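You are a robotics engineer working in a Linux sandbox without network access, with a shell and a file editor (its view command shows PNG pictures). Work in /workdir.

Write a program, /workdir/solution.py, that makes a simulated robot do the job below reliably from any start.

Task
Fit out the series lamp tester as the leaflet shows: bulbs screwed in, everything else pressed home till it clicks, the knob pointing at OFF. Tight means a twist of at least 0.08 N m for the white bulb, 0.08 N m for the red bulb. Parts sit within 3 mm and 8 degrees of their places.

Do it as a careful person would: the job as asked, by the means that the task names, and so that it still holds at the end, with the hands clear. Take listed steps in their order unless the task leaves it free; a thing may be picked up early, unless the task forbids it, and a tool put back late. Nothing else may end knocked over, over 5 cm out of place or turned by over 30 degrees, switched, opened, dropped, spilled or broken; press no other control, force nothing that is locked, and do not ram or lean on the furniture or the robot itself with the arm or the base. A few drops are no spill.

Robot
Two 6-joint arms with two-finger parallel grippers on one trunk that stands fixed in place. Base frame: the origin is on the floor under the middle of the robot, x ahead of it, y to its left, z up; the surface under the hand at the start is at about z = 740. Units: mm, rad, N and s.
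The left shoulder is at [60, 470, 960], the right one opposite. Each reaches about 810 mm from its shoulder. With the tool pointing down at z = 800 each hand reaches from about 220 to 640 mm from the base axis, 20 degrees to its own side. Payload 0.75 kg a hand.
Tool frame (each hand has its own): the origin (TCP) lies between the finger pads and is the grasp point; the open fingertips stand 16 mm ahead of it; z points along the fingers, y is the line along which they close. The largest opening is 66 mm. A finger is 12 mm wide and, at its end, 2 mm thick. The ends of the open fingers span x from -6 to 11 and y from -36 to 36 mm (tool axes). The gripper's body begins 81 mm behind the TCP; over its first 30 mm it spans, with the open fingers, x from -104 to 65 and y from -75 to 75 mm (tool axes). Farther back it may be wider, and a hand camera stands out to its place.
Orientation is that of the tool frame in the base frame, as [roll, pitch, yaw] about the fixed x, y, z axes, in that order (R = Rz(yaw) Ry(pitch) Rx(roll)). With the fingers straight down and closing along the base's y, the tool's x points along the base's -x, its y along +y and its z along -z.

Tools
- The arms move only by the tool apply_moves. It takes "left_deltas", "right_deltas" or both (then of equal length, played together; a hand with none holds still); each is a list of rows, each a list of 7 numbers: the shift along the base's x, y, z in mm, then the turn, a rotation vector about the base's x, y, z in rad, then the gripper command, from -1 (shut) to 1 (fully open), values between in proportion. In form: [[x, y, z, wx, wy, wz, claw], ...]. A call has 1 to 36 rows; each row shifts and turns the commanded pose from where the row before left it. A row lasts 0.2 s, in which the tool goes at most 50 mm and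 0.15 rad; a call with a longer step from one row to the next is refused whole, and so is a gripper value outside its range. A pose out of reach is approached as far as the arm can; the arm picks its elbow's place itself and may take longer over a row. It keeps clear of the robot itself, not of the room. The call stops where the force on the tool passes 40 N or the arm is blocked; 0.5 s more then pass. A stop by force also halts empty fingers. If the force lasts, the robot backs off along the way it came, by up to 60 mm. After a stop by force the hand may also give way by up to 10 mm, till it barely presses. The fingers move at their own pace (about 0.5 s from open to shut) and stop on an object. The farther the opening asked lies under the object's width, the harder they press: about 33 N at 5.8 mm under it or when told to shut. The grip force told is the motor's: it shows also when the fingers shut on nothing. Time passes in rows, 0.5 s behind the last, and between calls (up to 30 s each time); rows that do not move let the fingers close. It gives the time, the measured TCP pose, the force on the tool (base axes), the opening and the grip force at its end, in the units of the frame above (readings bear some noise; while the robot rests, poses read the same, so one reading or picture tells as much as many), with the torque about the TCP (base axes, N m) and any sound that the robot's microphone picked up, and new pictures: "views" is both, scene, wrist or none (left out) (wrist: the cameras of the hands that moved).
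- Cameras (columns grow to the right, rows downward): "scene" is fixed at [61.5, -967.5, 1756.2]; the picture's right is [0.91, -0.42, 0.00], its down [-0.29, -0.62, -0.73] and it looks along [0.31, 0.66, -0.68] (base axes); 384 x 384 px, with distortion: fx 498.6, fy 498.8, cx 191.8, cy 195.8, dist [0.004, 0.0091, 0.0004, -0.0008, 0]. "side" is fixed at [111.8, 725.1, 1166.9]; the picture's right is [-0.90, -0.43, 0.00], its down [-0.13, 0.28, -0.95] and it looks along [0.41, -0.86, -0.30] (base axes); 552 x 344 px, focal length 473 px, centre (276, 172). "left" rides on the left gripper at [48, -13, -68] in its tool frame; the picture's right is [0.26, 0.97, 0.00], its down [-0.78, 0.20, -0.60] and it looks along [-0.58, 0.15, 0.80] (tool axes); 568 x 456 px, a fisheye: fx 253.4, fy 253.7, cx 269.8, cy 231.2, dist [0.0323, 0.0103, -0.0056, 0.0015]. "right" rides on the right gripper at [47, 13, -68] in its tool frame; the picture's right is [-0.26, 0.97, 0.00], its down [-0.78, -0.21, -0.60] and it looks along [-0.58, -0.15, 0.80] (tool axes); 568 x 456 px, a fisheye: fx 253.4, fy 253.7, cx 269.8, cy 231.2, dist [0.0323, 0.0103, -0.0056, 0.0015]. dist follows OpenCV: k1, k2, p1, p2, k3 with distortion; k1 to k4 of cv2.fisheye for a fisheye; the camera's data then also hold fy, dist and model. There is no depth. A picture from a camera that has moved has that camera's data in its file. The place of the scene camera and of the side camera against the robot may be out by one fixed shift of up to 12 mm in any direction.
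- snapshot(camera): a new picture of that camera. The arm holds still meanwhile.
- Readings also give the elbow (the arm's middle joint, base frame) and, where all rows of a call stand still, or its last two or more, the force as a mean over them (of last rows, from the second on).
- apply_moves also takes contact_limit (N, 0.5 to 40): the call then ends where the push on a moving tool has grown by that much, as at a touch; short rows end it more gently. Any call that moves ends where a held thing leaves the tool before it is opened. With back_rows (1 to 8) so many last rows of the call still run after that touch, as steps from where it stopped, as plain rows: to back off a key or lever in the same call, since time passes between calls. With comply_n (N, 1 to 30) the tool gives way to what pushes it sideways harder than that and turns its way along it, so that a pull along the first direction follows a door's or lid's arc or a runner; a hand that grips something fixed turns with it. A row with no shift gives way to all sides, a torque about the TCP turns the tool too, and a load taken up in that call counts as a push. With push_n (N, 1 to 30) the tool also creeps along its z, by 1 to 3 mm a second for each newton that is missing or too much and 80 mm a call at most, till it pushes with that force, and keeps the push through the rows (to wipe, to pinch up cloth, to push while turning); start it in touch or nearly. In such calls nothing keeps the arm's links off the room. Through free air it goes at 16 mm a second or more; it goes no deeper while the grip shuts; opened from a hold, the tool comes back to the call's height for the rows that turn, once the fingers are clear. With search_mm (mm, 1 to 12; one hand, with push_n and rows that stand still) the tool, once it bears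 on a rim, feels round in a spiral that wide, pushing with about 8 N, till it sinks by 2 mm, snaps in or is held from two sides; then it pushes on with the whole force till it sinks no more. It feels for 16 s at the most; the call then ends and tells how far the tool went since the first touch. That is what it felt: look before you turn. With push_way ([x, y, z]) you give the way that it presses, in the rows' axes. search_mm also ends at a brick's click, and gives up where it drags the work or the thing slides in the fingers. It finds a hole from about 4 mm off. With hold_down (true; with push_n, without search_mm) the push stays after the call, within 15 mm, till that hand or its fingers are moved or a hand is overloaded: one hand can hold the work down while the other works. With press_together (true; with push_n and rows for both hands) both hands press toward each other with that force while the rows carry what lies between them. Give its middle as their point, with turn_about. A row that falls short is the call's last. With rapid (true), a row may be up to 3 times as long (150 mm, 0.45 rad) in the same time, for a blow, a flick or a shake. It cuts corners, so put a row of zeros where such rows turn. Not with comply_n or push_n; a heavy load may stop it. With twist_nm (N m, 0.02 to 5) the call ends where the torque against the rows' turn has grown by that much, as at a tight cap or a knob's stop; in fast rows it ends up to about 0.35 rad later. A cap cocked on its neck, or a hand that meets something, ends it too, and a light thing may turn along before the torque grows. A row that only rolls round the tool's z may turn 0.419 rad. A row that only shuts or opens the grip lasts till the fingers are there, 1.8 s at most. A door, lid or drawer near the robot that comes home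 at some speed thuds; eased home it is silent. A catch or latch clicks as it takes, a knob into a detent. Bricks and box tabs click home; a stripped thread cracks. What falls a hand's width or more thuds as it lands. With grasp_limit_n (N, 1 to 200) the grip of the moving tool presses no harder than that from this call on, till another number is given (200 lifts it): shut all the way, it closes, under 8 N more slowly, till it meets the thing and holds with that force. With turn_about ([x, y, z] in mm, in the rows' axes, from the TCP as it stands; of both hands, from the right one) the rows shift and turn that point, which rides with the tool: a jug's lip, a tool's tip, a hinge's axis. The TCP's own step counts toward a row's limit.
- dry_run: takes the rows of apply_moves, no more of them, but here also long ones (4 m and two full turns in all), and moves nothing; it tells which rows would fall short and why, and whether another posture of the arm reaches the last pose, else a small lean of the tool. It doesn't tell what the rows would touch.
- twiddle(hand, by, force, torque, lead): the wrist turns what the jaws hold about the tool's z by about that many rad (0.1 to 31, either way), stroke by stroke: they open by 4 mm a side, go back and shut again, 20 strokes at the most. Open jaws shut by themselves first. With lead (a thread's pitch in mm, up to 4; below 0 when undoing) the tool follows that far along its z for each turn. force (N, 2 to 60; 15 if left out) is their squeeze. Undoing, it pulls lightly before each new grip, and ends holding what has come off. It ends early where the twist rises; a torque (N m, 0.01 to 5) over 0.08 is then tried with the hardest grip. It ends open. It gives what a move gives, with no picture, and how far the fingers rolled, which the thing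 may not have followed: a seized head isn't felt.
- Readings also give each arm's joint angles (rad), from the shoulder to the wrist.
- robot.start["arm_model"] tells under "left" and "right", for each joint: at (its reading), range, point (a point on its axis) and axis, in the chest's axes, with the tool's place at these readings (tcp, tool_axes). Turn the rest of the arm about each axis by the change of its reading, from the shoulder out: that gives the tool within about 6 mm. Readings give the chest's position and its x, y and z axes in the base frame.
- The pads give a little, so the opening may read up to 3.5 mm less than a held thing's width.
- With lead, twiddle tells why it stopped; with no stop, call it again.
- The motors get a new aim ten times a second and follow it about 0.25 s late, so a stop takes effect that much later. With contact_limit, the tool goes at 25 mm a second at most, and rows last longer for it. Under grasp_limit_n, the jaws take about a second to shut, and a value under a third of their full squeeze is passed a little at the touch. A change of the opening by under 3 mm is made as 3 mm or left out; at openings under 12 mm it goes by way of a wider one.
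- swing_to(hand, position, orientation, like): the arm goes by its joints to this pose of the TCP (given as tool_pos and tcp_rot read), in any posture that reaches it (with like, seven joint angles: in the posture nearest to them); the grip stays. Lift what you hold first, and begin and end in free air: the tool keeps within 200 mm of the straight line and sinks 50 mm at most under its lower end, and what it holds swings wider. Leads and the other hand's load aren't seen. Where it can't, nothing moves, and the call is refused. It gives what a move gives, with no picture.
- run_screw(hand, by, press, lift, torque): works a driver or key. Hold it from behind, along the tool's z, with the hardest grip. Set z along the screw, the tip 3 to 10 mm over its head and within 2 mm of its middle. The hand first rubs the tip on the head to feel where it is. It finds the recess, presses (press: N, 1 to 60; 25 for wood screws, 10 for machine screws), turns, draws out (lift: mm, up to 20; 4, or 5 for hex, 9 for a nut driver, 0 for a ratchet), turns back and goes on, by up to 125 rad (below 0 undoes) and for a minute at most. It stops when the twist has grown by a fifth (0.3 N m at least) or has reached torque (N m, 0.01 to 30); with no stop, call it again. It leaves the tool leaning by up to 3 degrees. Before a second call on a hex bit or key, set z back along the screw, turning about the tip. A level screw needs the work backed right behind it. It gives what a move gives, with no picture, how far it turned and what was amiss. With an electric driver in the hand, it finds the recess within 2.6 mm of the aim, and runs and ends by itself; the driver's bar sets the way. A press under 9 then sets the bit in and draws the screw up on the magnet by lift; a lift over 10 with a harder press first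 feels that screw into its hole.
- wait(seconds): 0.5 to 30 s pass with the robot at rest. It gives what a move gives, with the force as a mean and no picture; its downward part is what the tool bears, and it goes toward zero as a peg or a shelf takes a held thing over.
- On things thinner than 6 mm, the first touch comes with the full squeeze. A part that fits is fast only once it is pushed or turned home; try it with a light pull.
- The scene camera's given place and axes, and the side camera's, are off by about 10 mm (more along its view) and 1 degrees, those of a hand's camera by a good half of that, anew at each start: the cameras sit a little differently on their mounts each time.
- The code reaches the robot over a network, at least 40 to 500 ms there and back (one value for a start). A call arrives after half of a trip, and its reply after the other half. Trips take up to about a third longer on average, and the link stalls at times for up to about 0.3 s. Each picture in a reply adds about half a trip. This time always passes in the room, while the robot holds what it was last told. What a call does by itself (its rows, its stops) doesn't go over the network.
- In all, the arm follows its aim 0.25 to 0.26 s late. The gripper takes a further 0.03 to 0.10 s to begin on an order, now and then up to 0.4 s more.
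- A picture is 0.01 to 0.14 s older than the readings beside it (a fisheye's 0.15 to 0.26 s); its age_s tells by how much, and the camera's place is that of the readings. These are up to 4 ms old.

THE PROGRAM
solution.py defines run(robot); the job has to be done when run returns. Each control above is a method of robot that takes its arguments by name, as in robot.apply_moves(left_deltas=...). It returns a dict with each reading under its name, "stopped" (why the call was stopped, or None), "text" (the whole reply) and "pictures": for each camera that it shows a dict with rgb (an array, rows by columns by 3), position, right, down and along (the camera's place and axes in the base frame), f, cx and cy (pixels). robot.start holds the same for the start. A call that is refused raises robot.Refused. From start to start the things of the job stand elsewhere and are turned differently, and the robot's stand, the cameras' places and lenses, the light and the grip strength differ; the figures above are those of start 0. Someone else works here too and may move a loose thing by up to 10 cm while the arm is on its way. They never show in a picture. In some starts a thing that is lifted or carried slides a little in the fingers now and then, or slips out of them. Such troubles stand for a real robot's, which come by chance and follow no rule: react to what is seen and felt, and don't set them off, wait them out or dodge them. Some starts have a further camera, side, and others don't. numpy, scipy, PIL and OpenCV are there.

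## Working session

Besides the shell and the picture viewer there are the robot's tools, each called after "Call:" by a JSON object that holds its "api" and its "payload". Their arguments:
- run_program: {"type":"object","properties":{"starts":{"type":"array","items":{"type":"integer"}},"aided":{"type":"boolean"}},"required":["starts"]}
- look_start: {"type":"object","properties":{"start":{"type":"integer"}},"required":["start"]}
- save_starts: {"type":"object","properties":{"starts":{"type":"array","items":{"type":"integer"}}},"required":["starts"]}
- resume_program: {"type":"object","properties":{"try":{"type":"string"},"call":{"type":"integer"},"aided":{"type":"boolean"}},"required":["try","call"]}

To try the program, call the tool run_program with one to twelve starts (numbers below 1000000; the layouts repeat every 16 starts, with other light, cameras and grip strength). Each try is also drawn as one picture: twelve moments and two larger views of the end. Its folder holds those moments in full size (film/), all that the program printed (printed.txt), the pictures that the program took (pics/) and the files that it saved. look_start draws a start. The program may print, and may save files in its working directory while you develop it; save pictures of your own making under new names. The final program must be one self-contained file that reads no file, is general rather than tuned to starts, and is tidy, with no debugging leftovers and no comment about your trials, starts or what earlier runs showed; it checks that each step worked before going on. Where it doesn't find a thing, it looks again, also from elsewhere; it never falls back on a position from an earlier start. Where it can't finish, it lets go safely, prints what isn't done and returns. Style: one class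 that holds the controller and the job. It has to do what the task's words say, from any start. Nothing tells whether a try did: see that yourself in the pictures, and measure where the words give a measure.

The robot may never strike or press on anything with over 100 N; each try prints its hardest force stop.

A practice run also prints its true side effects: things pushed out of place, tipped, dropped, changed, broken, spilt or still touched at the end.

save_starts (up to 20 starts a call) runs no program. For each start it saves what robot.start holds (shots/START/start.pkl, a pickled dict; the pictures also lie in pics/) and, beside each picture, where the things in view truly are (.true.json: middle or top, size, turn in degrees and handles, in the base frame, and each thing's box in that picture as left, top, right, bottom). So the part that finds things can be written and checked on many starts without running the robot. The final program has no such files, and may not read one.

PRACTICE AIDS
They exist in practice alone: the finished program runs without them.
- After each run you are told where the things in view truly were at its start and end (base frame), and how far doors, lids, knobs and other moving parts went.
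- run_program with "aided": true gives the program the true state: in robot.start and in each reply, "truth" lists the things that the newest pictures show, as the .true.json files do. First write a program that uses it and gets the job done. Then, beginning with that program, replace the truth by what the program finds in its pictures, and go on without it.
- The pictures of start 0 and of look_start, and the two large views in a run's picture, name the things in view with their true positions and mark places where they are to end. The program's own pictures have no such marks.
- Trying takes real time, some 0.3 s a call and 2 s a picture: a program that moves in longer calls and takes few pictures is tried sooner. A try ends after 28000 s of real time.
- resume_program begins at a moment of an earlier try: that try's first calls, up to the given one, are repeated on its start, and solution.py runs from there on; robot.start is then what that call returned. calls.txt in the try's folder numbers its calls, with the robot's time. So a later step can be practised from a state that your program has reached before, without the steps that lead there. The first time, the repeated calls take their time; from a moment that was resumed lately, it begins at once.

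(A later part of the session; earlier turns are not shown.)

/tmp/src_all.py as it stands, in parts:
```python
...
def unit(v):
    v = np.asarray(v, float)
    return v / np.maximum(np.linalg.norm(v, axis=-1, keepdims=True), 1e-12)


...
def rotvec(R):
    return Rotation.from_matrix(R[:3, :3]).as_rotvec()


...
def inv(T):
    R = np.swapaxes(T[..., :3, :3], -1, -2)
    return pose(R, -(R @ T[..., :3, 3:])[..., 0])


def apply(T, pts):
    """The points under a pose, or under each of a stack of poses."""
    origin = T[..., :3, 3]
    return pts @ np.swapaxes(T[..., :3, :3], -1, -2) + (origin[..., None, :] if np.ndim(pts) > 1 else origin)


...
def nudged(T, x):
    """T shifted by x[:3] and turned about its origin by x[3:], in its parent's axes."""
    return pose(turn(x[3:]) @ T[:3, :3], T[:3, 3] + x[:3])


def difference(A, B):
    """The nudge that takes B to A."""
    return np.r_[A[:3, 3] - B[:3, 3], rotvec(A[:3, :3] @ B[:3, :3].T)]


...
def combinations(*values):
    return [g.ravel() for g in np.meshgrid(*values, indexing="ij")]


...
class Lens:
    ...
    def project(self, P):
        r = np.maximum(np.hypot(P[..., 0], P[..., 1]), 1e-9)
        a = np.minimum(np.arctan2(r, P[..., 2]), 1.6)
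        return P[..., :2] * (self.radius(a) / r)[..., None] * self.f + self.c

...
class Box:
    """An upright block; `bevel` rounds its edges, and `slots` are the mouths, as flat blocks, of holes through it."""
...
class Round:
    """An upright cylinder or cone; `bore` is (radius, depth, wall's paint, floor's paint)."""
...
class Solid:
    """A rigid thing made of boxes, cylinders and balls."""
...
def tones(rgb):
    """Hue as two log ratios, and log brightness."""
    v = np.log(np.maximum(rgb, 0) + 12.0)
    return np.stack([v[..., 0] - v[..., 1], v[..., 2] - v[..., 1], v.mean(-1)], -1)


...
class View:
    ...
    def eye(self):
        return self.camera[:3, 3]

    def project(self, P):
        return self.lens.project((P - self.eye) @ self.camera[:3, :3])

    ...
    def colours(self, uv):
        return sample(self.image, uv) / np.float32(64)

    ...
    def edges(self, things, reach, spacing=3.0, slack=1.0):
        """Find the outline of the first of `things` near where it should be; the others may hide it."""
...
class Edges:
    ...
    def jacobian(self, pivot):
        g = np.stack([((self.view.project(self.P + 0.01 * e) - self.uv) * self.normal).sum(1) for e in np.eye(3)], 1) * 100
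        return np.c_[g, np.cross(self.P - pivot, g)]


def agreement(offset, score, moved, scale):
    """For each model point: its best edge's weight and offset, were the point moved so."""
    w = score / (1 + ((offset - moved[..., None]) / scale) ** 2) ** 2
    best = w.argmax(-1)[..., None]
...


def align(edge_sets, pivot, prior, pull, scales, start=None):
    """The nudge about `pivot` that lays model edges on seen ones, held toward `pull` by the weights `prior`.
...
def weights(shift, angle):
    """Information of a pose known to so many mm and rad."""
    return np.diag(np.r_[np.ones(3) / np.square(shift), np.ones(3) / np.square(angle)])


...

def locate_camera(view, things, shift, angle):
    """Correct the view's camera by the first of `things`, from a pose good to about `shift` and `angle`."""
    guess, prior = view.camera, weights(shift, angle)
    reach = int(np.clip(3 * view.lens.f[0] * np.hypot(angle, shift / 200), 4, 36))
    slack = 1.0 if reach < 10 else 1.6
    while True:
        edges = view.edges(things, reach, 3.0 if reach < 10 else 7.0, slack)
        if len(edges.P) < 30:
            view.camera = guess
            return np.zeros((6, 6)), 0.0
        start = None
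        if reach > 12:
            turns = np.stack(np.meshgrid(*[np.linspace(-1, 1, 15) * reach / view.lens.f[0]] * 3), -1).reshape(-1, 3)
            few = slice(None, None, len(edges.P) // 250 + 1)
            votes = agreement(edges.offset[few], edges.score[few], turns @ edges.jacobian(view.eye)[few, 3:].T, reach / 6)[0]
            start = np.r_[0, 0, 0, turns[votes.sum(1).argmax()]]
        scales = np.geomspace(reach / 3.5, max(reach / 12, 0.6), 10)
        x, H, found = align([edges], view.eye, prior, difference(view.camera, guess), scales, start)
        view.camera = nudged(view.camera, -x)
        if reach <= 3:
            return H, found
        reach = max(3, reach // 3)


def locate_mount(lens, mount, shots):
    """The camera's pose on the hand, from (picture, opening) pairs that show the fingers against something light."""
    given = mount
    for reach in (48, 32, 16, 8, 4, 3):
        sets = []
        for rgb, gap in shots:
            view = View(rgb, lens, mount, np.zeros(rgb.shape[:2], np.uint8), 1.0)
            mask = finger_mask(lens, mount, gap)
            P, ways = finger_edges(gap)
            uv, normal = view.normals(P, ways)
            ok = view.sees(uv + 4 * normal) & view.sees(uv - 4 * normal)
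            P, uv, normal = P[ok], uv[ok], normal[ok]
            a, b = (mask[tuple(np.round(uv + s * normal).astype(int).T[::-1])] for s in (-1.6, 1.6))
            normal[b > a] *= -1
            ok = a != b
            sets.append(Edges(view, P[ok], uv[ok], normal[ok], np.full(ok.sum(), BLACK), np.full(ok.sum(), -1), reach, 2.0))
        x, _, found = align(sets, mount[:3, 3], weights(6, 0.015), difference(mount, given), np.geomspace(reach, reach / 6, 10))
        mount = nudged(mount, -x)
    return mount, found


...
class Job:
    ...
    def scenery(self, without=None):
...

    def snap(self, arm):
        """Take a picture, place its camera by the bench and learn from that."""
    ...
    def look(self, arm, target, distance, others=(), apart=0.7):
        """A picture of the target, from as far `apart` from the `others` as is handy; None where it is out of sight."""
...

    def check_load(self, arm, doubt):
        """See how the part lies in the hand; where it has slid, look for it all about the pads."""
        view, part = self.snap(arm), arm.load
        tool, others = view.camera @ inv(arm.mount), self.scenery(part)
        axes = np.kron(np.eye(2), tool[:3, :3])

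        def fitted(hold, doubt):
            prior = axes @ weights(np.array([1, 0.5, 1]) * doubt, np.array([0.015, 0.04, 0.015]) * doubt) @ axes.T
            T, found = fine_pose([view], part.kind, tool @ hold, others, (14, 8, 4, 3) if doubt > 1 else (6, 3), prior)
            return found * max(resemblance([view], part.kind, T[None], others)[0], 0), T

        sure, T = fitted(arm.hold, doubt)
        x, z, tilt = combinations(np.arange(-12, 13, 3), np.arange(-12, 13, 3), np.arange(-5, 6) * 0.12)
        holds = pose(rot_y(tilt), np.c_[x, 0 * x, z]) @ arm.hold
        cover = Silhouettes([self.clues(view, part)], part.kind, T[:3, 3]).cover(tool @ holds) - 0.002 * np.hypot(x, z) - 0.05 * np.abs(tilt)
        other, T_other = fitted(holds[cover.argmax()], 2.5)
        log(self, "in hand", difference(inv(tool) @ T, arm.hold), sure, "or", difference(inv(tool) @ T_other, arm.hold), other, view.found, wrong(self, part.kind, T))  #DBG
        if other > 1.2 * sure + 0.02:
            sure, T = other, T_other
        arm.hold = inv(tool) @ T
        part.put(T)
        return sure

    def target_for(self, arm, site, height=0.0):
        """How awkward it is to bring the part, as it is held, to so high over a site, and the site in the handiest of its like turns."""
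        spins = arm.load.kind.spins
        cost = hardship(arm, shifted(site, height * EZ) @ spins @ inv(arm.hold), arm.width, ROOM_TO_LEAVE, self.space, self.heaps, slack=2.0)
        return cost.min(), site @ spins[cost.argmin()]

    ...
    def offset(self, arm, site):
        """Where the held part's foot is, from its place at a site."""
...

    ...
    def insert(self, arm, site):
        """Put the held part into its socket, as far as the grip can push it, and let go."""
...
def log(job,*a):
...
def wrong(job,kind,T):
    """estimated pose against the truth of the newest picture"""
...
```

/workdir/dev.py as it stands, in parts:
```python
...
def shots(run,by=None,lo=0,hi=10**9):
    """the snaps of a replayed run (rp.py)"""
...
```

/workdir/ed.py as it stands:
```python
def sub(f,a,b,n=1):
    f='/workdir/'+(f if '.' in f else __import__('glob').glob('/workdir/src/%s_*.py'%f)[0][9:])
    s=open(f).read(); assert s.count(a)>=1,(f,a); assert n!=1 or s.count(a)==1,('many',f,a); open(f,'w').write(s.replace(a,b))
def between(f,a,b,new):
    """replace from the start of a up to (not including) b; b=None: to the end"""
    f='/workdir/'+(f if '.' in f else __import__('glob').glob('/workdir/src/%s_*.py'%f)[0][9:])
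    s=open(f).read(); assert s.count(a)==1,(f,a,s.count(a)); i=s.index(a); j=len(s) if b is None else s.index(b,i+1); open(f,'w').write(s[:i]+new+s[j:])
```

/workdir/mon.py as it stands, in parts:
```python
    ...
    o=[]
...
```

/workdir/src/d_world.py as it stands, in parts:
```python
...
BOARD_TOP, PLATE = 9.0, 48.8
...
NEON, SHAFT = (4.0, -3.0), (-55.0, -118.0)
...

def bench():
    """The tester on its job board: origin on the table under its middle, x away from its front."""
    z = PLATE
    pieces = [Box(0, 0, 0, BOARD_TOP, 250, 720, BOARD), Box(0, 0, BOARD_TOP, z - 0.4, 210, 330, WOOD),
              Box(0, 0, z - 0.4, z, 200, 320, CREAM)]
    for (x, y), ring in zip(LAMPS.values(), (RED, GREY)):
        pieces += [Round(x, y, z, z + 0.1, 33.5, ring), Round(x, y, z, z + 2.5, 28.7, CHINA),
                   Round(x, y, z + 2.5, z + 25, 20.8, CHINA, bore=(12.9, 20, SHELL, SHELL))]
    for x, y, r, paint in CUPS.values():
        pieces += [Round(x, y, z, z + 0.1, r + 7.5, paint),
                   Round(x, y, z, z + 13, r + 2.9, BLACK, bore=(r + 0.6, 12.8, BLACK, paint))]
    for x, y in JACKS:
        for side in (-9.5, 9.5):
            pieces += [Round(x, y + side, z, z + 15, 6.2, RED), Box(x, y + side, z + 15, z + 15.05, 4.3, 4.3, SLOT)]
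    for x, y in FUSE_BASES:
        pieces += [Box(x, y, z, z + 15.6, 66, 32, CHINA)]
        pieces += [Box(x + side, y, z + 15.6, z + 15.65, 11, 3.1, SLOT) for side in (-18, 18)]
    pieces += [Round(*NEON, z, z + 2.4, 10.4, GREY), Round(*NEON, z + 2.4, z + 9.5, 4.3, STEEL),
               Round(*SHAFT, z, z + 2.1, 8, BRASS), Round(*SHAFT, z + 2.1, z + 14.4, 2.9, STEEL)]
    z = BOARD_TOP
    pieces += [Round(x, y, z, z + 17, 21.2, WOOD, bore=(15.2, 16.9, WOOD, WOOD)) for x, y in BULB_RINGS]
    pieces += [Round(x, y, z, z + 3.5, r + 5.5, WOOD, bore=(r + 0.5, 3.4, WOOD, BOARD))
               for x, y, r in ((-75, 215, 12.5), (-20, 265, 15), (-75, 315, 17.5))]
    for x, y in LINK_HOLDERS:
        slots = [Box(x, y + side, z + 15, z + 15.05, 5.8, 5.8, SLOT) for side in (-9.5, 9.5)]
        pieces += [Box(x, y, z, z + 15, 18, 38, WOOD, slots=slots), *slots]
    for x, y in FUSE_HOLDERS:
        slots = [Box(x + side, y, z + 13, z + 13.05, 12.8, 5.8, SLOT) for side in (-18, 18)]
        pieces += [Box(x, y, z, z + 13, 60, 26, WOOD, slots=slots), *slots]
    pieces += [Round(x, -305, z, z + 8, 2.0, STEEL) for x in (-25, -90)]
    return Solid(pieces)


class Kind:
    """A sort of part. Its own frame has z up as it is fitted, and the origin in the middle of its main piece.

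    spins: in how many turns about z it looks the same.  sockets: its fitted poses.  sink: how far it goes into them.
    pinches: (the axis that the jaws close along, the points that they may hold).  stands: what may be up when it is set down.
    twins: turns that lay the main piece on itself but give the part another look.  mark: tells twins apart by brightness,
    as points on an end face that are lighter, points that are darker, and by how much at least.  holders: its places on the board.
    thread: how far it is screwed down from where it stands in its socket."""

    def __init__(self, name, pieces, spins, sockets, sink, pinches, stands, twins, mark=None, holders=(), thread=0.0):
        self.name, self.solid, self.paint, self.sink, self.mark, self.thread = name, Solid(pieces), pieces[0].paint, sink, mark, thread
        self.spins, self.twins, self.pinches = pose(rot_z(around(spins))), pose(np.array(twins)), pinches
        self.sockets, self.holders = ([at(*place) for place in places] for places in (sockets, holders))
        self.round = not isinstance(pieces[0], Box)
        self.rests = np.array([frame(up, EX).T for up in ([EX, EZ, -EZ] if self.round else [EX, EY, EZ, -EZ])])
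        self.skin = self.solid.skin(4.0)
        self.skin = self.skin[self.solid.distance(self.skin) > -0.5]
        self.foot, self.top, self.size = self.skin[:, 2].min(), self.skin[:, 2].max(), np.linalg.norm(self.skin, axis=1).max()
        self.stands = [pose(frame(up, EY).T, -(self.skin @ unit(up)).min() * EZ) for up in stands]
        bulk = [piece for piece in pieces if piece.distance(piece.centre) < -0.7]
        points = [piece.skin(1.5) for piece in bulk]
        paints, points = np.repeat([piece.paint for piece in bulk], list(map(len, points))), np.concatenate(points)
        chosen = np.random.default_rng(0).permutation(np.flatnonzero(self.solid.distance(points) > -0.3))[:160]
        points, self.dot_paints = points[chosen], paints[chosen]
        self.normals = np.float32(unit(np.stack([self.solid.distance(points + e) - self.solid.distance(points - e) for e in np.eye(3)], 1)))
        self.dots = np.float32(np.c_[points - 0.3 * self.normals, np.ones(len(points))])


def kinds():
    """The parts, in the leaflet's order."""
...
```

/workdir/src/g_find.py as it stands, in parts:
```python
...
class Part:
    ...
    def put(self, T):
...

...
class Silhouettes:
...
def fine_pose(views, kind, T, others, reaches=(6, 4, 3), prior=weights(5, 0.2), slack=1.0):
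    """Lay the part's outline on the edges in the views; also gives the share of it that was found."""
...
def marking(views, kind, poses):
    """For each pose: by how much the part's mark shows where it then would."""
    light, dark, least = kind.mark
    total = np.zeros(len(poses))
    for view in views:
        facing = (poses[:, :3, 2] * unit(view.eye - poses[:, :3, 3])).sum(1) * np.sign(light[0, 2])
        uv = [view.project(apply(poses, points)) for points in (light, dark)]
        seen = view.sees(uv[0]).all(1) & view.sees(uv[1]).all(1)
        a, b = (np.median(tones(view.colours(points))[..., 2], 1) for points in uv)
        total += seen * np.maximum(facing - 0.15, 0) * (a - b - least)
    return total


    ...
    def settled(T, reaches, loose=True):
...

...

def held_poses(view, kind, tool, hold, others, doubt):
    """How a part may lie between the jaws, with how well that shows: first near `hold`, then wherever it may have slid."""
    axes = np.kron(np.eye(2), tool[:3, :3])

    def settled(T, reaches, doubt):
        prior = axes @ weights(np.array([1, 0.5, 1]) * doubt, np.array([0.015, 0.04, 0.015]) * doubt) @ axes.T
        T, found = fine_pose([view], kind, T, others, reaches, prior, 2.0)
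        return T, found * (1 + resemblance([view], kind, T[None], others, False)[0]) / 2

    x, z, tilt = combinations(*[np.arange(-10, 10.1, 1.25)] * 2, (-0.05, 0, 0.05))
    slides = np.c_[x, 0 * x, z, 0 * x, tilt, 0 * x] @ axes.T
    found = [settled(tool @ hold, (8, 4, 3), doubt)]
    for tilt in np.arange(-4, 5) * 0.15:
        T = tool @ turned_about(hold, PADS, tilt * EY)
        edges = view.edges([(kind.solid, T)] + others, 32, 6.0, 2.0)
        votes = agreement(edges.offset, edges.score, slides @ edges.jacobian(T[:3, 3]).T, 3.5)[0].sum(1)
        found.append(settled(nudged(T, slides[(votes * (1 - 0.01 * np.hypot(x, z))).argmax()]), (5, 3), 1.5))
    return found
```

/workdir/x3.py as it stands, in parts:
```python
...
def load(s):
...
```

```bash
cd /workdir; sed -n 1,30p runs/024_start32/log.txt | cut -c1-190 | sed -E 's/ +/ /g; s/\[ /[/g'; grep -B8 -A8 TROUBLE runs/024_start32/log.txt | cut -c1-190 | sed -E 's/ +/ /g; s/\[ /[/g'
```

```text
checkpoint 74
== lens [4. -3.] MB 279 cpu 15
#79 t171 inspected [('lens', np.float64(1.01))] (err [0. -0. -2.] tilt 180/0) | F [-6.7 -0.6 0.6] 66.1 
#79 t171 plan lens 3.70 right [-0.05 -0.71 -0.7 ] [False, False] | F [-6.7 -0.6 0.6] 66.1 
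#81 t177 before the grip [-0.15 -0.03 0.5 -0. -0. 0. ] 0.57 0.89 0.60 | F [0.2 0.2 1.5] 31.1 
#83 t181 at the grip [-0.44 -1.1 0.74] 0.00 | F [-5.6 -1.8 4.5] 31.4 
#84 t182 gap 16.80 18 | F [-4.8 -1.6 3.9] 16.8 
#86 t184 in hand [-1.72 0.1 -0.89 -0. 0.04 0. ] 0.37 or [-5.63 -0.1 7.11 -0. 0.6 0. ] 0.27 0.60 (err [1. -1. -1.] tilt 177/0) | F [4.9 1.7 -2.9] 16.8 
#88 t190 in hand [0.52 -0. 0.22 -0. 0.01 0. ] 0.24 or [-7.04 -0.96 11.46 0. -0.34 -0. ] 0.17 0.70 (err [-0. 1. 1.] tilt 90/86) | F [0.6 0.2 1.9] 16.8 
#90 t194 set down [-190. -220. 8.77] [-0.78 0.15 2.45] | F [-5.5 -3.7 12. ] 16.8 
#97 t204 inspected [('lens', np.float64(0.87))] (err [-0. -0. 0.] tilt 89/90) | F [-2.2 -2.4 0.9] 41.7 
#97 t204 plan lens 1.38 right [-0.02 0.7 -0.72] [True] | F [-2.2 -2.4 0.9] 41.7 
#99 t209 before the grip [-0.05 0.06 -0.04 -0. -0. -0. ] 0.68 0.66 0.70 | F [1.2 0.4 1.2] 30.8 
#102 t213 at the grip [0.66 0.67 0.69] 0.01 | F [-2.2 -0.7 2.3] 30.8 
#103 t215 gap 16.80 18 | F [-2.2 -0.7 2.2] 16.8 
#105 t217 in hand [-0.17 0.62 -0.27 -0.01 -0.04 0.01] 0.46 or [-8.81 0.08 11.69 0. -0.6 -0. ] 0.17 0.68 (err [-1. 0. -1.] tilt 86/89) | F [2.7 -0.1 -3.1] 16.8 
#107 t223 in hand [-0.13 -0.02 0.15 -0. -0. 0. ] 0.33 or [-7.02 0.05 12.52 -0. -0.47 0. ] 0.27 0.44 (err [1. -0. -0.] tilt 0/3) | F [-3.7 -4.5 1.2] 16.8 
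#109 t225 in hand [-0.08 0.04 0.06 0. -0. -0. ] 0.25 or [-6.63 0.08 12.24 -0. -0.47 0. ] 0.25 0.39 (err [1. 0. -0.] tilt 0/3) | F [0.3 0.7 1.4] 16.8 
#110 t227 touch [0.94 -0.37 4.19] | F [0.4 0.8 1.7] 16.8 
#111 t229 push 7 3 [0.33 0.03 1.22] 0.01 | F [-1.6 -1.5 5.2] 16.8 
#112 t230 push 11 8.20 [0.49 0.09 0.87] 0.01 | F [-0.9 -0.3 10.5] 16.8 
#113 t232 push 15 12.00 [0.48 0.65 -0.35] 0.01 | F [-1.5 -0.5 15. ] 16.8 snap
#114 t233 eased [1.26 0.22 0.01] | F [-0.4 1.9 2.5] 16.8 
#120 t244 confirm 0.48 0.75 1.39 0.42 0.26 (err [-0. 0. -1.] tilt 1/0) | F [-2.6 -1.2 0.9] 25.8 
checkpoint 120
== knob [-55. -118.] MB 279 cpu 20
#124 t252 inspected [('knob', np.float64(0.56)), ('link', np.float64(0.11))] (err [-0. -0. -0.] tilt 4/0 yaw -54/-54) | F [5.3 2.3 -1.7] 25.8 
#124 t252 plan knob 1.18 right [0.07 -0.03 -1. ] [True] | F [5.3 2.3 -1.7] 25.8 
#126 t255 before the grip [-0.05 0.23 0.07 -0. 0.01 0.01] 0.51 0.66 0.68 | F [4.4 1.2 -1.5] 43.7 
#128 t259 at the grip [-0.71 -0.82 -0.17] 0.01 | F [0.4 0.2 1.2] 43.7 
#358 t706 inspected [('green capacitor', np.float64(0.45))] (err [-1. -0. -0.] tilt 89/90) | F [0.4 -0.7 1.3] 66.1 
#358 t706 plan green capacitor 1.27 left [0.69 0.11 -0.71] [True] | F [0.4 -0.7 1.3] 66.1 
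#360 t715 before the grip [-0.04 -0.13 0.12 0. 0. 0. ] 0.36 0.75 0.54 | F [0.3 -0.2 1.4] 47.9 
#362 t718 at the grip [0.13 0.04 -0.3 ] 0.00 | F [-0.5 -0.1 1.7] 47.9 
#363 t720 gap 33.30 35 | F [-0.3 0.4 2.8] 33.3 
#365 t722 in hand [0.31 -0.25 0.23 0.01 0.01 0.01] 0.08 or [-11.92 0.18 -11.98 0. -0. 0. ] 0.00 0.52 (err [-1. -1. -1.] tilt 88/90) | F [0.8 -0.4 -3. ] 33.3 
#367 t729 in hand [0.79 -0.04 0.7 -0. -0. -0. ] 0.15 or [13.03 -0.2 -4.15 0.01 0.51 0. ] 0.01 0.52 (err [1. 0. -0.] tilt 0/2) | F [-5. 4.3 0.3] 33.3 
#369 t731 in hand [0.13 0.03 0.17 -0. 0.01 -0. ] 0.17 or [9.69 -0.25 5.41 -0. 0.52 -0. ] 0.24 0.47 (err [1. 0. -1.] tilt 0/2) | F [0.6 -0.6 1.2] 33.3 
#369 t731 TROUBLE out of reach | F [0.6 -0.6 1.2] 33.3 
#372 t740 in hand [-0.02 -0.04 0.07 -0. 0.01 -0. ] 0.02 or [-8.95 0.09 -2.95 0. -0.01 0. ] 0.00 0.40 (err [-1. -1. -11.] tilt 78/109) | F [0.7 -0.3 0.9] 33.3 
#374 t744 set down [-190. 25. 22.04] [-2.25 1.02 -4.39] | F [-2.1 2.6 2.2] 33.3 
#382 t764 inspected [('green capacitor', np.float64(0.36))] (err [-0. -0. -0.] tilt 91/90) | F [-2.3 -5.4 0.6] 0.0 
#382 t764 plan green capacitor 1.20 left [-0.01 -0.72 -0.69] [True] | F [-2.3 -5.4 0.6] 0.0 
#385 t776 before the grip [0.76 -0.14 -0.59 0.03 0. 0.02] 0.35 0.49 0.43 | F [-2.6 2.6 1.7] 48.2 
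#392 t786 at the grip [0.74 -0.1 1.43] 0.01 | F [2.7 -3. -3.2] 48.2 
#393 t787 gap 33.30 35 | F [2.4 -2.4 -0.8] 33.3 
#395 t789 in hand [-1.07 -0.35 0.39 0. -0. 0. ] 0.15 or [-9.92 0.05 -8.21 -0. -0.13 -0. ] 0.00 0.44 (err [-0. -1. -1.] tilt 89/90) | F [2.4 -2.5 -3.5] 33.3 
```

```bash
cd /workdir; cat rp.py; cat > y3.py <<'E'
from dev import *
ims=[]
for s in shots('024_start32',None,75,100):
    if 'inspect' in s['by']:
        v=s['view']; P=[p for p in s['parts'] if p[0]=='lens'][0]; T=P[1]
        u,w=v.project(T[:3,3]); im=cv2.getRectSubPix(np.clip(v.image/64,0,255).astype(np.uint8)[...,::-1],(60,60),(float(u),float(w)))
        ims.append(cv2.resize(im,None,fx=5,fy=5,interpolation=cv2.INTER_CUBIC)); print(s['n'],s['by'],v.eye-T[:3,3])
cv2.imwrite('v/a.png',np.hstack(ims))
E
python3 y3.py
```

```text
"""rp.py run [n0 n1]: replays a run with its own code; saves what every snap saw to runs/X/snaps.pkl"""
import sys,pickle,glob,gzip,io,os,contextlib
run=sys.argv[1]; src=open(f'/workdir/runs/{run}/solution.py').read(); exec(compile(src,'sol','exec'))
run=sys.argv[1]
class Done(BaseException): pass
def stream():
    with open(f'/workdir/runs/{run}/calls.pkl','rb') as f:
        while True:
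            try: e=pickle.load(f)
            except (EOFError,pickle.UnpicklingError): raise Done()
            if e[0]!='note': yield e
class Replay:
    class Refused(Exception): pass
    def __init__(s): s.it=stream(); s.n=-1; s.truth=None; s.start=s.next()[2]
    def next(s):
        e=next(s.it); s.n+=1
        if e[2].get('truth'): s.truth=e[2]['truth']
        for p in (e[2].get('pictures') or {}).values(): s.png=p['rgb']; p['rgb']=cv2.imdecode(np.frombuffer(p['rgb'],np.uint8),1)
        return e
    def __getattr__(s,name):
        def call(**kw):
            e=s.next(); assert e[0]==name,(s.n,name,e[0]); return e[2]
        return call
robot=Replay(); job=Job(robot); checkpoint=lambda job:None; snap=Job.snap; out=open(f'/workdir/runs/{run}/snaps.pkl','wb')
def keep(self,arm):
    v=snap(self,arm); fr=sys._getframe(1); names=[]
    while fr: names.append(fr.f_code.co_name); fr=fr.f_back
    pickle.dump(dict(n=robot.n,by=names[:5],hand=arm.name,png=robot.png,camera=v.camera,mount=arm.mount,gap=self.gap(arm),gain=arm.gain,found=v.found,hold=arm.hold if arm.load else None,
        load=self.parts.index(arm.load) if arm.load else None,parts=[(p.kind.name,p.pose,p.socket is not None) for p in self.parts],truth=robot.truth,tester=robot.__dict__.get('tester')),out); return v
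Job.snap=keep
try:
    with contextlib.redirect_stdout(io.StringIO()): job.work()
except Done: pass
print(run,robot.n)
77 ['look', 'inspect', 'choose', 'fit', 'work'] [-51.03  10.86 160.27]
79 ['look', 'inspect', 'choose', 'fit', 'work'] [100.48  44.49 129.44]
95 ['look', 'inspect', 'choose', 'fit', 'work'] [ 14.04 -50.88 160.76]
97 ['look', 'inspect', 'choose', 'fit', 'work'] [-66.8   89.79 130.14]
```

View /workdir/v/a.png

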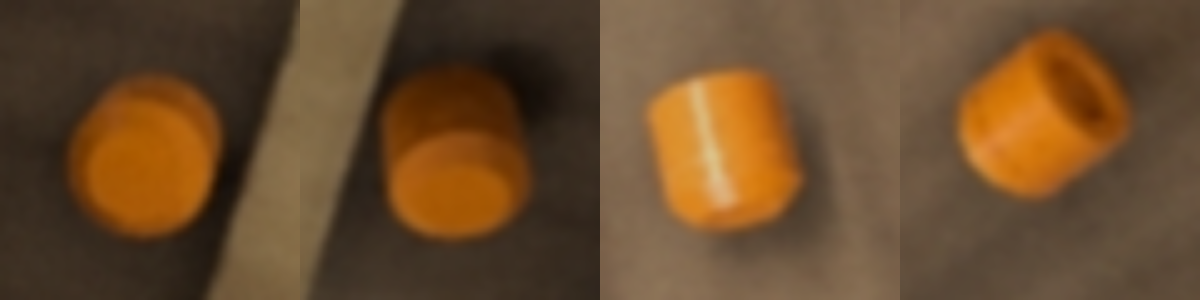

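```bash
cd /workdir; cat u4.py | head -50; cat x3.py; cat > y4.py <<'E'
from dev import *
K=kinds()['lens']; light,dark,_=K.mark
for r in (32,33,37,39):
  for s in shots('024_start%d'%r,'inspect',0,150):
    v=s['view']
    for p in s['parts']:
        if p[0]=='lens' and not p[2] and np.linalg.norm(v.eye-p[1][:3,3])<200:
            T,_=fine_pose([v],K,p[1],[(bench(),np.eye(4))])
            o=[]
            for W in T@K.twins:
                facing=-(W[:3,2]@unit(v.eye-W[:3,3]))
                if facing>0.15:
                    c=[v.colours(v.project(apply(W,q))) for q in (light,dark)]
                    o+=[facing,np.median(tones(c[0])[:,2])-np.median(tones(c[1])[:,2]),np.log(np.median(c[0][:,0])/np.median(c[1][:,0]))]
            t=[t for t in s['truth'] if 'lens' in t['name']]
            print(r,s['n'],np.array(o),t[0]['tilt'] if t else None)
E
python3 y4.py
```

```text
from u2 import *
CLOSE=['023_start%d'%i for i in (16,19,20,21,24,26,27,28)]
def closes(run):
    lens={h:Lens(p) for h,p in calls1(run)['pictures'].items() if h in('left','right')}
    with open(f'runs/{run}/close.pkl','rb') as g:
        while True:
            try: k,m,t,V=pickle.load(g)
            except EOFError: return
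            W=[]
            for h,png,cam,f,gain,found in V:
                v=View(cv2.imdecode(np.frombuffer(png,np.uint8),1),lens[h],cam,np.unpackbits(f).reshape(456,568),gain); v.found=found; W.append(v)
            yield k,m,t,W
FIX=Space(); FIX.add(Space.patches(B,np.eye(4)))
def err(kind,T,m,t):
    if T is None: return 'none'
    if t is None: return 'FALSE'
    d=np.linalg.norm(mid(kind,T)-m); e=np.degrees(np.arccos(T[2,2]))-t['tilt']
    return '' if d<3.5 and abs(e)<12 else '!(%.0f,%.0f/%d)'%(d,e,t['tilt'])
if __name__=='__main__':
  rng=np.random.default_rng(0)
  for run in CLOSE[int(sys.argv[1])::2]:
    job=state(run); print(run,judge(run,job.parts)); o=[]
    for k,m,t,W in closes(run):
        others=[p for p in job.parts if np.linalg.norm(mid(p.kind,p.pose)-m)>18]; C=[Clues(v,B) for v in W]
        for p in others:
            for c in C: c.explain(p)
        spot=m+rng.normal(size=3)*2; s=k[:6]+':'
        for n in range(2,len(C)+1):
            S=[(*size_up(C[:n],kind,spot,SC+[p.thing for p in others],FIX,8),kind) for kind in K.values() if kind.paint==K[k].paint]
            S.sort(key=lambda e:-e[1]); T,sure,kind=S[0]
            s+=' %.0f'%(100*sure)+('' if kind.name==k else '<%s>'%kind.name)+err(kind,T,m,t)
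            if sure>0.3 and not err(kind,T,m,t): break
        o.append(s)
    print('   ',' | '.join(o),flush=True)
from x2 import *
S=pickle.load(open('v/inhand.pkl','rb')); LENS={}
def load(s):
    if s['run'] not in LENS: LENS[s['run']]={h:Lens(p) for h,p in calls1(s['run'])['pictures'].items() if h in('left','right')}
    L=LENS[s['run']][s['hand']]; s=dict(s); s['view']=View(cv2.imdecode(np.frombuffer(s['png'],np.uint8),1),L,s['camera'],finger_mask(L,s['mount'],round(s['gap'])),s['gain']); return s
if __name__=='__main__':
  for s in S:
    tool=s['camera']@inv(s['mount']); kind=K[s['parts'][s['load']][0]]
    if s['by'][1]=='pick': first=s['hold']
    d=inv(tool)[:3,:3]@(s['true'][0]-mid(kind,tool@first)); e=np.degrees(np.arccos((tool@first)[2,2]))-s['true'][1]
    if np.linalg.norm(d)>2.6 or abs(e)>5: print(s['run'][-2:],s['n'],s['by'][1][:4],kind.name[:5],d.round(0),'%.0f'%e,end=' | ')
32 77 [ 0.96  0.08 -0.08] 0
32 79 [ 0.75  0.11 -0.04] 0
32 95 [ 0.39 -0.17 -0.1 ] 90
32 97 [0.58 0.36 0.2 ] 90
33 82 [ 0.98 -0.15 -0.  ] 0
33 84 [ 0.62  0.02 -0.02] 0
33 86 [ 0.8  -0.13 -0.01] 0
37 76 [ 0.97 -0.02 -0.01] 0
37 78 [ 0.7  -0.58 -0.01] 0
37 80 [ 0.5  -0.03 -0.  ] 0
37 92 [ 0.99 -0.12 -0.01] 0
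37 96 [ 0.7  -0.18 -0.01] 0
37 98 [ 0.79 -0.03 -0.  ] 0
37 118 [ 1.   -0.2  -0.03] 0
37 120 [ 0.67  0.08 -0.03] 0
39 78 [ 0.84  0.01 -0.04] 0
39 80 [ 0.96 -0.1  -0.03] 0
```

```bash
cd /workdir; awk '/== fuse \[ *50. *-115/,/== green/' runs/024_start33/log.txt | grep -v "push\|wiggled\|rocked" | cut -c1-170 | sed -E 's/ +/ /g; s/\[ /[/g; s/np.float64//g; s/\| F.*//' | head -70
```

```text
== fuse [50. -115.] MB 321 cpu 41
#368 t717 inspected [('fuse', (0.67)), ('white bulb', (0.01))] (err [-0. 0. -0.] tilt 90/90) 
#368 t717 plan fuse 1.95 right [0.06 0.49 -0.87] [True] 
#370 t724 before the grip [-0.25 -0. -0.41 0.01 0. -0. ] 0.66 0.87 0.55 
#372 t727 at the grip [-0.59 0.47 -0.15] 0.00 
#373 t729 gap 54.80 56 
#375 t731 in hand [0.05 0.49 0.42 -0.01 0.01 -0. ] 0.72 or [-8.17 -0.03 12.37 -0. -0.24 0. ] 0.32 0.57 (err [-0. 0. -1.] tilt 89/89) 
#377 t738 in hand [0.06 -0.09 0.04 0. 0.02 0. ] 0.13 or [-1.05 -0. 11.99 -0.01 0.49 0. ] 0.19 0.53 (err [0. -0. -1.] tilt 0/1) 
#379 t740 in hand [0.73 0.05 0.18 0. -0.01 -0.01] 0.01 or [-4.69 -0.43 -7.26 0.01 -0.22 -0.01] 0.07 0.57 (err [1. 10. -12.] tilt 1/28) 
#382 t745 touch [1.76 -0.48 9.26] 
#386 t751 eased [3.46 0.41 4.07] 
#388 t754 press with right [0.48 0.13 -0.87] 0.02 4.06 
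#392 t762 tip on [1.15 0.48 2.88] 0.00 
#396 t768 press with right [0.48 0.13 -0.87] 0.02 4.06 
#402 t775 tip on [1.31 2.14 5.76] 0.02 
#406 t781 TROUBLE it doesn't click home 
#410 t788 inspected [('fuse', 0.0), ('white bulb', 0.0)] 
#412 t793 inspected [('fuse', 0.0), ('white bulb', 0.0)] 
#414 t798 inspected [('fuse', 0.0), ('white bulb', 0.0)] 
#424 t818 inspected [('fuse', (0.19)), ('white bulb', (0.02))] (err [139. -93. -40.] tilt 68/180) 
#426 t825 inspected [('fuse', (0.09)), ('white bulb', (0.01))] (err [144. -97. -51.] tilt 23/180) 
#428 t830 inspected [('fuse', (0.11)), ('white bulb', (0.02))] (err [138. -98. -48.] tilt 6/180) 
#428 t830 plan fuse inf left [-0. 1. 0.01] [] 
#428 t830 TROUBLE there is no way to take it 
#432 t839 inspected [('fuse', (0.15)), ('white bulb', (0.01))] (err [140. -92. -58.] tilt 1/180) 
#434 t846 inspected [('fuse', (0.1)), ('white bulb', (0.02))] (err [140. -108. -58.] tilt 1/180) 
#436 t852 inspected [('fuse', (0.1)), ('white bulb', (0.02))] (err [138. -87. -48.] tilt 6/180) 
#446 t872 inspected [('fuse', (0.09)), ('white bulb', (0.01))] (err [141. -90. -59.] tilt 1/180) 
#448 t879 inspected [('fuse', (0.09)), ('white bulb', (0.01))] (err [135. -98. -45.] tilt 3/180) 
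#450 t887 inspected [('fuse', (0.09)), ('white bulb', (0.01))] (err [139. -108. -55.] tilt 5/180) 
#454 t896 inspected [('fuse', (0.07)), ('white bulb', (0.02))] (err [148. -0. -58.] tilt 74/180) 
#456 t902 inspected [('fuse', (0.09)), ('white bulb', (0.03))] (err [140. 0. -58.] tilt 21/180) 
#458 t906 inspected [('fuse', (0.06)), ('white bulb', (0.01))] (err [141. 1. -60.] tilt 2/180) 
#462 t912 inspected [('fuse', (0.2)), ('white bulb', (0.07))] (err [276. -118. -57.] tilt 86/180) 
#464 t918 inspected [('fuse', (0.04)), ('white bulb', (0.05))] (err [136. -453. -12.] tilt 76/78) 
#466 t921 inspected [('fuse', (0.03)), ('white bulb', (0.04))] (err [129. -453. -6.] tilt 71/78) 
#471 t938 inspected [('fuse', (0.05)), ('white bulb', (0.01))] (err [137. 26. -30.] tilt 67/180) 
#473 t941 inspected [('fuse', (0.02)), ('white bulb', (0.01))] (err [146. 36. -41.] tilt 78/180) 
#475 t947 inspected [('fuse', (0.03)), ('white bulb', (0.01))] (err [145. 38. -46.] tilt 60/180) 
#513 t1022 inspected [('fuse', (0.54)), ('white bulb', (0.01))] (err [-0. -0. -0.] tilt 179/180) 
#513 t1022 plan fuse 3.49 right [0.03 0.7 -0.71] [False, False] 
#516 t1036 before the grip [-0.04 -0.01 -0.19 -0. 0.01 0. ] 0.50 0.37 0.38 
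#524 t1047 at the grip [-1.44 -0.23 -4.88] 0.01 
#525 t1048 gap 54.80 56 
#527 t1050 in hand [2.34 -0.84 -1.63 0. -0.01 0. ] 0.29 or [-3.5 -0.53 12.18 -0.01 0.08 0.02] 0.04 0.44 (err [0. -0. -1.] tilt 179/179) 
#529 t1058 in hand [-0.17 -0.18 0.33 -0. -0. 0. ] 0.53 or [-4.66 0.06 9.03 -0. -0.33 0. ] 0.34 0.60 (err [-1. 0. -1.] tilt 91/91) 
#531 t1062 set down [-190. -220. 10.9] [-2.52 -0.03 -0.68] 
#538 t1072 inspected [('fuse', (0.69)), ('white bulb', 0.0)] (err [-0. -0. -0.] tilt 90/90) 
#538 t1072 plan fuse 1.62 right [0.01 -0.7 -0.71] [True] 
#540 t1077 before the grip [-0.29 -0.33 -0.49 0. 0.01 -0. ] 0.66 0.76 0.60 
#544 t1083 at the grip [-0.1 -0.48 -0.91] 0.00 
#545 t1085 gap 54.80 56 
#547 t1087 in hand [0.42 0.21 -0.61 0. -0.05 -0. ] 0.00 or [-20.42 0.26 1.52 -0. -0.6 0.01] 0.02 0.61 (err [-1. -1. -1.] tilt 92/90) 
#549 t1092 in hand [0.13 -0.03 0.03 -0.01 0.01 0. ] 0.18 or [7.43 -0.13 9.92 -0. 0.36 0.01] 0.05 0.47 (err [-1. 1. -1.] tilt 1/2) 
#551 t1094 in hand [-0.05 -0.08 0.04 -0. -0.01 -0. ] 0.11 or [1.21 0.58 0.6 -0.01 0.7 -0.01] 0.10 0.47 (err [-1. 0. -1.] tilt 1/1) 
#554 t1099 touch [-0.78 0.35 9.86] 
#559 t1113 eased [-1.37 0.57 4.06] 
#561 t1115 press with right [0.48 0.13 -0.87] 0.02 4.05 
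#567 t1126 tip on [0.69 1.9 3.82] 0.01 
#576 t1141 confirm 1.71 -0.32 5.14 0.35 0.22 (err [-0. 1. -1.] tilt 5/1) 
checkpoint 576
== green capacitor [-45. 20.] MB 321 cpu 84
```

```bash
cd /workdir; ls /tmp/x5_*.pkl; cat > x6.py <<'E'
import pickle,numpy as np
O=sum((pickle.load(open('/tmp/x5_%d.pkl'%i,'rb')) for i in (0,1)),[])
for a,b,c in ((1.2,0.03,0.01),(1.3,0.05,0.01),(1.3,0.08,0.01),(1.5,0.05,0.01),(1.2,0.1,0.01),(1.0,0.12,0.01),(1.0,0.15,0.0),(9,9,0)):
    bad=[[],[],[]]; big=[0,0,0]
    for run,n,k,mode,R in O:
        sc=R[:,0]/(1+c*(R[:,3]+25*R[:,4])); sc[0]=R[0,0]*a+b; i=sc.argmax()
        if R[i,1]>2.5 or R[i,2]>0.15: bad[mode].append('%s#%d %s %.0f/%.0f %.2f>%.2f'%(run,n,k,R[i,1],57*R[i,2],R[i,0],R[0,0]))
        big[mode]+=R[i,1]>5 or R[i,2]>0.25
    print(a,b,c,[len(x) for x in bad],big,bad[0][:5])
import collections
D=collections.defaultdict(list)
for run,n,k,mode,R in O:
    if mode==0: D[k].append(R[0,0])
for k,v in D.items(): print(k,np.percentile(v,[0,10,50,90]).round(2))
E
python3 x6.py
```

```text
/tmp/x5_0.pkl
/tmp/x5_1.pkl
1.2 0.03 0.01 [4, 61, 68] [np.int64(1), np.int64(18), np.int64(33)] ['32#677 white 3/3 0.56>0.56', '33#379 fuse 5/8 0.34>0.18', '33#745 red b 3/2 0.37>0.18', '39#131 knob 3/13 0.54>0.34']
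1.3 0.05 0.01 [4, 67, 72] [np.int64(1), np.int64(18), np.int64(38)] ['32#677 white 3/3 0.56>0.56', '33#379 fuse 5/8 0.34>0.18', '33#745 red b 3/2 0.37>0.18', '39#131 knob 3/13 0.54>0.34']
1.3 0.08 0.01 [3, 77, 81] [np.int64(1), np.int64(19), np.int64(46)] ['32#677 white 3/3 0.56>0.56', '33#379 fuse 5/8 0.34>0.18', '33#745 red b 3/2 0.37>0.18']
1.5 0.05 0.01 [3, 80, 84] [np.int64(1), np.int64(17), np.int64(49)] ['32#677 white 3/3 0.56>0.56', '33#379 fuse 5/8 0.34>0.18', '33#745 red b 3/2 0.37>0.18']
1.2 0.1 0.01 [3, 77, 79] [np.int64(1), np.int64(18), np.int64(45)] ['32#677 white 3/3 0.56>0.56', '33#379 fuse 5/8 0.34>0.18', '33#745 red b 3/2 0.37>0.18']
1.0 0.12 0.01 [4, 66, 71] [np.int64(1), np.int64(17), np.int64(36)] ['32#677 white 3/3 0.56>0.56', '33#379 fuse 5/8 0.34>0.18', '33#745 red b 3/2 0.37>0.18', '39#131 knob 3/13 0.54>0.34']
1.0 0.15 0.0 [5, 80, 68] [np.int64(3), np.int64(33), np.int64(32)] ['32#677 white 3/3 0.56>0.56', '33#379 fuse 7/13 0.34>0.18', '33#745 red b 31/36 0.37>0.18', '37#604 blue  21/29 0.45>0.30', '39#131 knob 3/13 0.54>0.34']
9 9 0 [1, 146, 190] [np.int64(0), np.int64(39), np.int64(180)] ['32#677 white 3/3 0.56>0.56']
lens [0.33 0.45 0.53 0.64]
knob [0.34 0.37 0.42 0.52]
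link [0.26 0.32 0.41 0.54]
fuse [0.18 0.29 0.46 0.68]
green [0.21 0.32 0.41 0.51]
blue  [0.3  0.44 0.62 0.7 ]
yello [0.25 0.35 0.42 0.48]
red b [0.18 0.32 0.43 0.5 ]
white [0.34 0.36 0.46 0.63]
```

```bash
cd /workdir; cat > /tmp/e1.py <<'E'
import sys; sys.path.insert(0,'/workdir')
from ed import *
sub('g','''        a, b = (np.median(tones(view.colours(points))[..., 2], 1) for points in uv)
''','''        a, b = (np.log(np.median(view.colours(points)[..., 0], 1) + 12) for points in uv)
''')
sub('d','''twins: turns that lay the main piece on itself but give the part another look.  mark: tells twins apart by brightness,''','''twins: turns that lay the main piece on itself but give the part another look.  mark: tells twins apart in red light,''')
sub('g','''def held_poses(view, kind, tool, hold, others, doubt):
    """How a part may lie between the jaws, with how well that shows: first near `hold`, then wherever it may have slid."""''','''def held_pose(view, kind, tool, hold, others, doubt):
    """The pose of a part between the jaws: near `hold`, unless it shows clearly better where it may have slid."""''')
sub('g','''    found = [settled(tool @ hold, (8, 4, 3), doubt)]
''','''    T, score = settled(tool @ hold, (8, 4, 3), doubt)
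    found = [(T, 1.2 * score + 0.03)]
''')
sub('g','''        found.append(settled(nudged(T, slides[(votes * (1 - 0.01 * np.hypot(x, z))).argmax()]), (5, 3), 1.5))
    return found
''','''        T, score = settled(nudged(T, slides[(votes * (1 - 0.01 * np.hypot(x, z))).argmax()]), (5, 3), 1.5)
        slip = difference(inv(tool) @ T, hold)
        found.append((T, score / (1 + 0.01 * np.linalg.norm(slip[:3]) + 0.25 * abs(slip[4]))))
    return max(found, key=score_of)[0]
''')
between('o','    def check_load(','    def target_for(','''    def check_load(self, arm, doubt):
        """See how the part lies in the hand."""
        view, part = self.snap(arm), arm.load
        tool = view.camera @ inv(arm.mount)
        part.put(held_pose(view, part.kind, tool, arm.hold, self.scenery(part), doubt))
        log(self, "in hand", difference(inv(tool) @ part.pose, arm.hold), view.found, wrong(self, part.kind, part.pose))  #DBG
        arm.hold = inv(tool) @ part.pose

''')
sub('d','''def bench():
    """The tester on its job board: origin on the table under its middle, x away from its front."""
    z = PLATE
    pieces = [Box(0, 0, 0, BOARD_TOP, 250, 720, BOARD), Box(0, 0, BOARD_TOP, z - 0.4, 210, 330, WOOD),
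              Box(0, 0, z - 0.4, z, 200, 320, CREAM)]
''','''def tester():
    """The empty tester. It sets the bench's frame: the origin on the table under its middle, x away from its front."""
    z = PLATE
    pieces = [Box(0, 0, BOARD_TOP, z - 0.4, 210, 330, WOOD), Box(0, 0, z - 0.4, z, 200, 320, CREAM)]
''')
sub('d','''    pieces += [Round(*NEON, z, z + 2.4, 10.4, GREY), Round(*NEON, z + 2.4, z + 9.5, 4.3, STEEL),
               Round(*SHAFT, z, z + 2.1, 8, BRASS), Round(*SHAFT, z + 2.1, z + 14.4, 2.9, STEEL)]
    z = BOARD_TOP
''','''    pieces += [Round(*NEON, z, z + 2.4, 10.4, GREY), Round(*NEON, z + 2.4, z + 9.5, 4.3, STEEL),
               Round(*SHAFT, z, z + 2.1, 8, BRASS), Round(*SHAFT, z + 2.1, z + 14.4, 2.9, STEEL)]
    return Solid(pieces)


def job_board():
    """The board on which the tester stands, with its holders for the loose parts."""
    z = BOARD_TOP
    pieces = [Box(0, 0, 0, z, 250, 720, BOARD)]
''')
between('f','def locate_camera(','def locate_mount(','''def locate_camera(view, landmarks, others, shift, angle):
    """Correct the view's camera by the landmarks, from a pose good to about `shift` and `angle`; the others may hide them."""
    guess, prior = view.camera, weights(shift, angle)
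    reach = int(np.clip(3 * view.lens.f[0] * np.hypot(angle, shift / 200), 4, 36))
    slack = 1.0 if reach < 10 else 1.6
    while True:
        sets = [view.edges(landmarks[k:] + landmarks[:k] + others, reach, 3.0 if reach < 10 else 7.0, slack) for k in range(len(landmarks))]
        count, start = sum(len(edges.P) for edges in sets), None
        if count < 30:
            view.camera = guess
            return np.zeros((6, 6)), 0.0
        if reach > 12:
            turns = np.stack(combinations(*[np.linspace(-1, 1, 15) * reach / view.lens.f[0]] * 3), -1)
            few = slice(None, None, count // 250 + 1)
            votes = sum(agreement(e.offset[few], e.score[few], turns @ e.jacobian(view.eye)[few, 3:].T, reach / 6)[0].sum(1) for e in sets)
            start = np.r_[0, 0, 0, turns[votes.argmax()]]
        scales = np.geomspace(reach / 3.5, max(reach / 12, 0.6), 10)
        x, H, found = align(sets, view.eye, prior, difference(view.camera, guess), scales, start)
        view.camera = nudged(view.camera, -x)
        if reach <= 3:
            return H, found
        reach = max(3, reach // 3)


''')
E
python3 /tmp/e1.py; grep -n "locate_camera\|bench()\|self.bench" src/*.py | cut -c1-150; cat > y5.py <<'E'
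from dev import *
TS,BD=tester(),job_board(); K=kinds(); import time
run='024_start'+sys.argv[1]
for s in shots(run,None,int(sys.argv[2]),int(sys.argv[3])):
    if s['by'][0]!='screw_in' and s['by'][0]!='press_home' and 'confirm' not in s['by']: continue
    v=s['view']; parts=[(K[p[0]].solid,p[1]) for p in s['parts']]; t=(TS,np.eye(4)); b=(BD,np.eye(4)); c0=v.camera; t0=time.process_time()
    _,fb=locate_camera(v,[b],[t]+parts,1.0,0.003)
    T,ft=fine_pose([v],TS,np.eye(4),[b]+parts,(12,6,3),weights(np.array([3,3,0.01]),np.array([1e-4,1e-4,0.02])))
    tr=[x for x in s['truth'] if x['name']=='series lamp tester']
    print(s['n'],s['by'][0][:5],'cam',difference(v.camera,c0)[:3].round(1),'%.2f %.2f'%(fb,ft),T[:2,3].round(1),np.degrees(rotvec(T)[2]).round(2),(tr[0]['centre'][:2],tr[0]['yaw']) if tr else '','%.2f'%(time.process_time()-t0))
E
python3 y5.py 39 100 900 | awk 'NR%2==0'
```

```text
src/f_vision.py:160:def locate_camera(view, landmarks, others, shift, angle):
src/m_job.py:24:        self.bench, self.kinds = bench(), kinds()
src/m_job.py:184:        return [(self.bench, np.eye(4))] + [part.thing for part in self.parts if part is not without]
src/m_job.py:194:        information, view.found = locate_camera(view, self.scenery(), 1.0 + spread[:3].max(), 0.003 + spread[3:].max())
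src/n_know.py:25:            match, where = plan_view(view, self.bench, TABLE_HEIGHT)
src/n_know.py:28:                locate_camera(view, self.scenery(), 15, 0.05)
src/n_know.py:30:                information, found = locate_camera(view, self.scenery(), 5, 0.02)
src/n_know.py:56:                self.fixed.add(Space.patches(self.bench, np.eye(4)) + Space.patches(PLATFORM, arm.frames(arm.state)[0]))
src/n_know.py:68:        clues = Clues(view, self.bench)Traceback (most recent call last):
  File "/workdir/y5.py", line 8, in <module>
    T,ft=fine_pose([v],TS,np.eye(4),[b]+parts,(12,6,3),weights(np.array([3,3,0.01]),np.array([1e-4,1e-4,0.02])))
         ~~~~~~~~~^^^^^^^^^^^^^^^^^^^^^^^^^^^^^^^^^^^^^^^^^^^^^^^^^^^^^^^^^^^^^^^^^^^^^^^^^^^^^^^^^^^^^^^^^^^^^^
  File "/tmp/src_all.py", line 991, in fine_pose
    edges = [view.edges([(kind.solid, T)] + others, reach, 2.0 + reach / 6, slack) for view in views]
                          ^^^^^^^^^^
AttributeError: 'Solid' object has no attribute 'solid'
```

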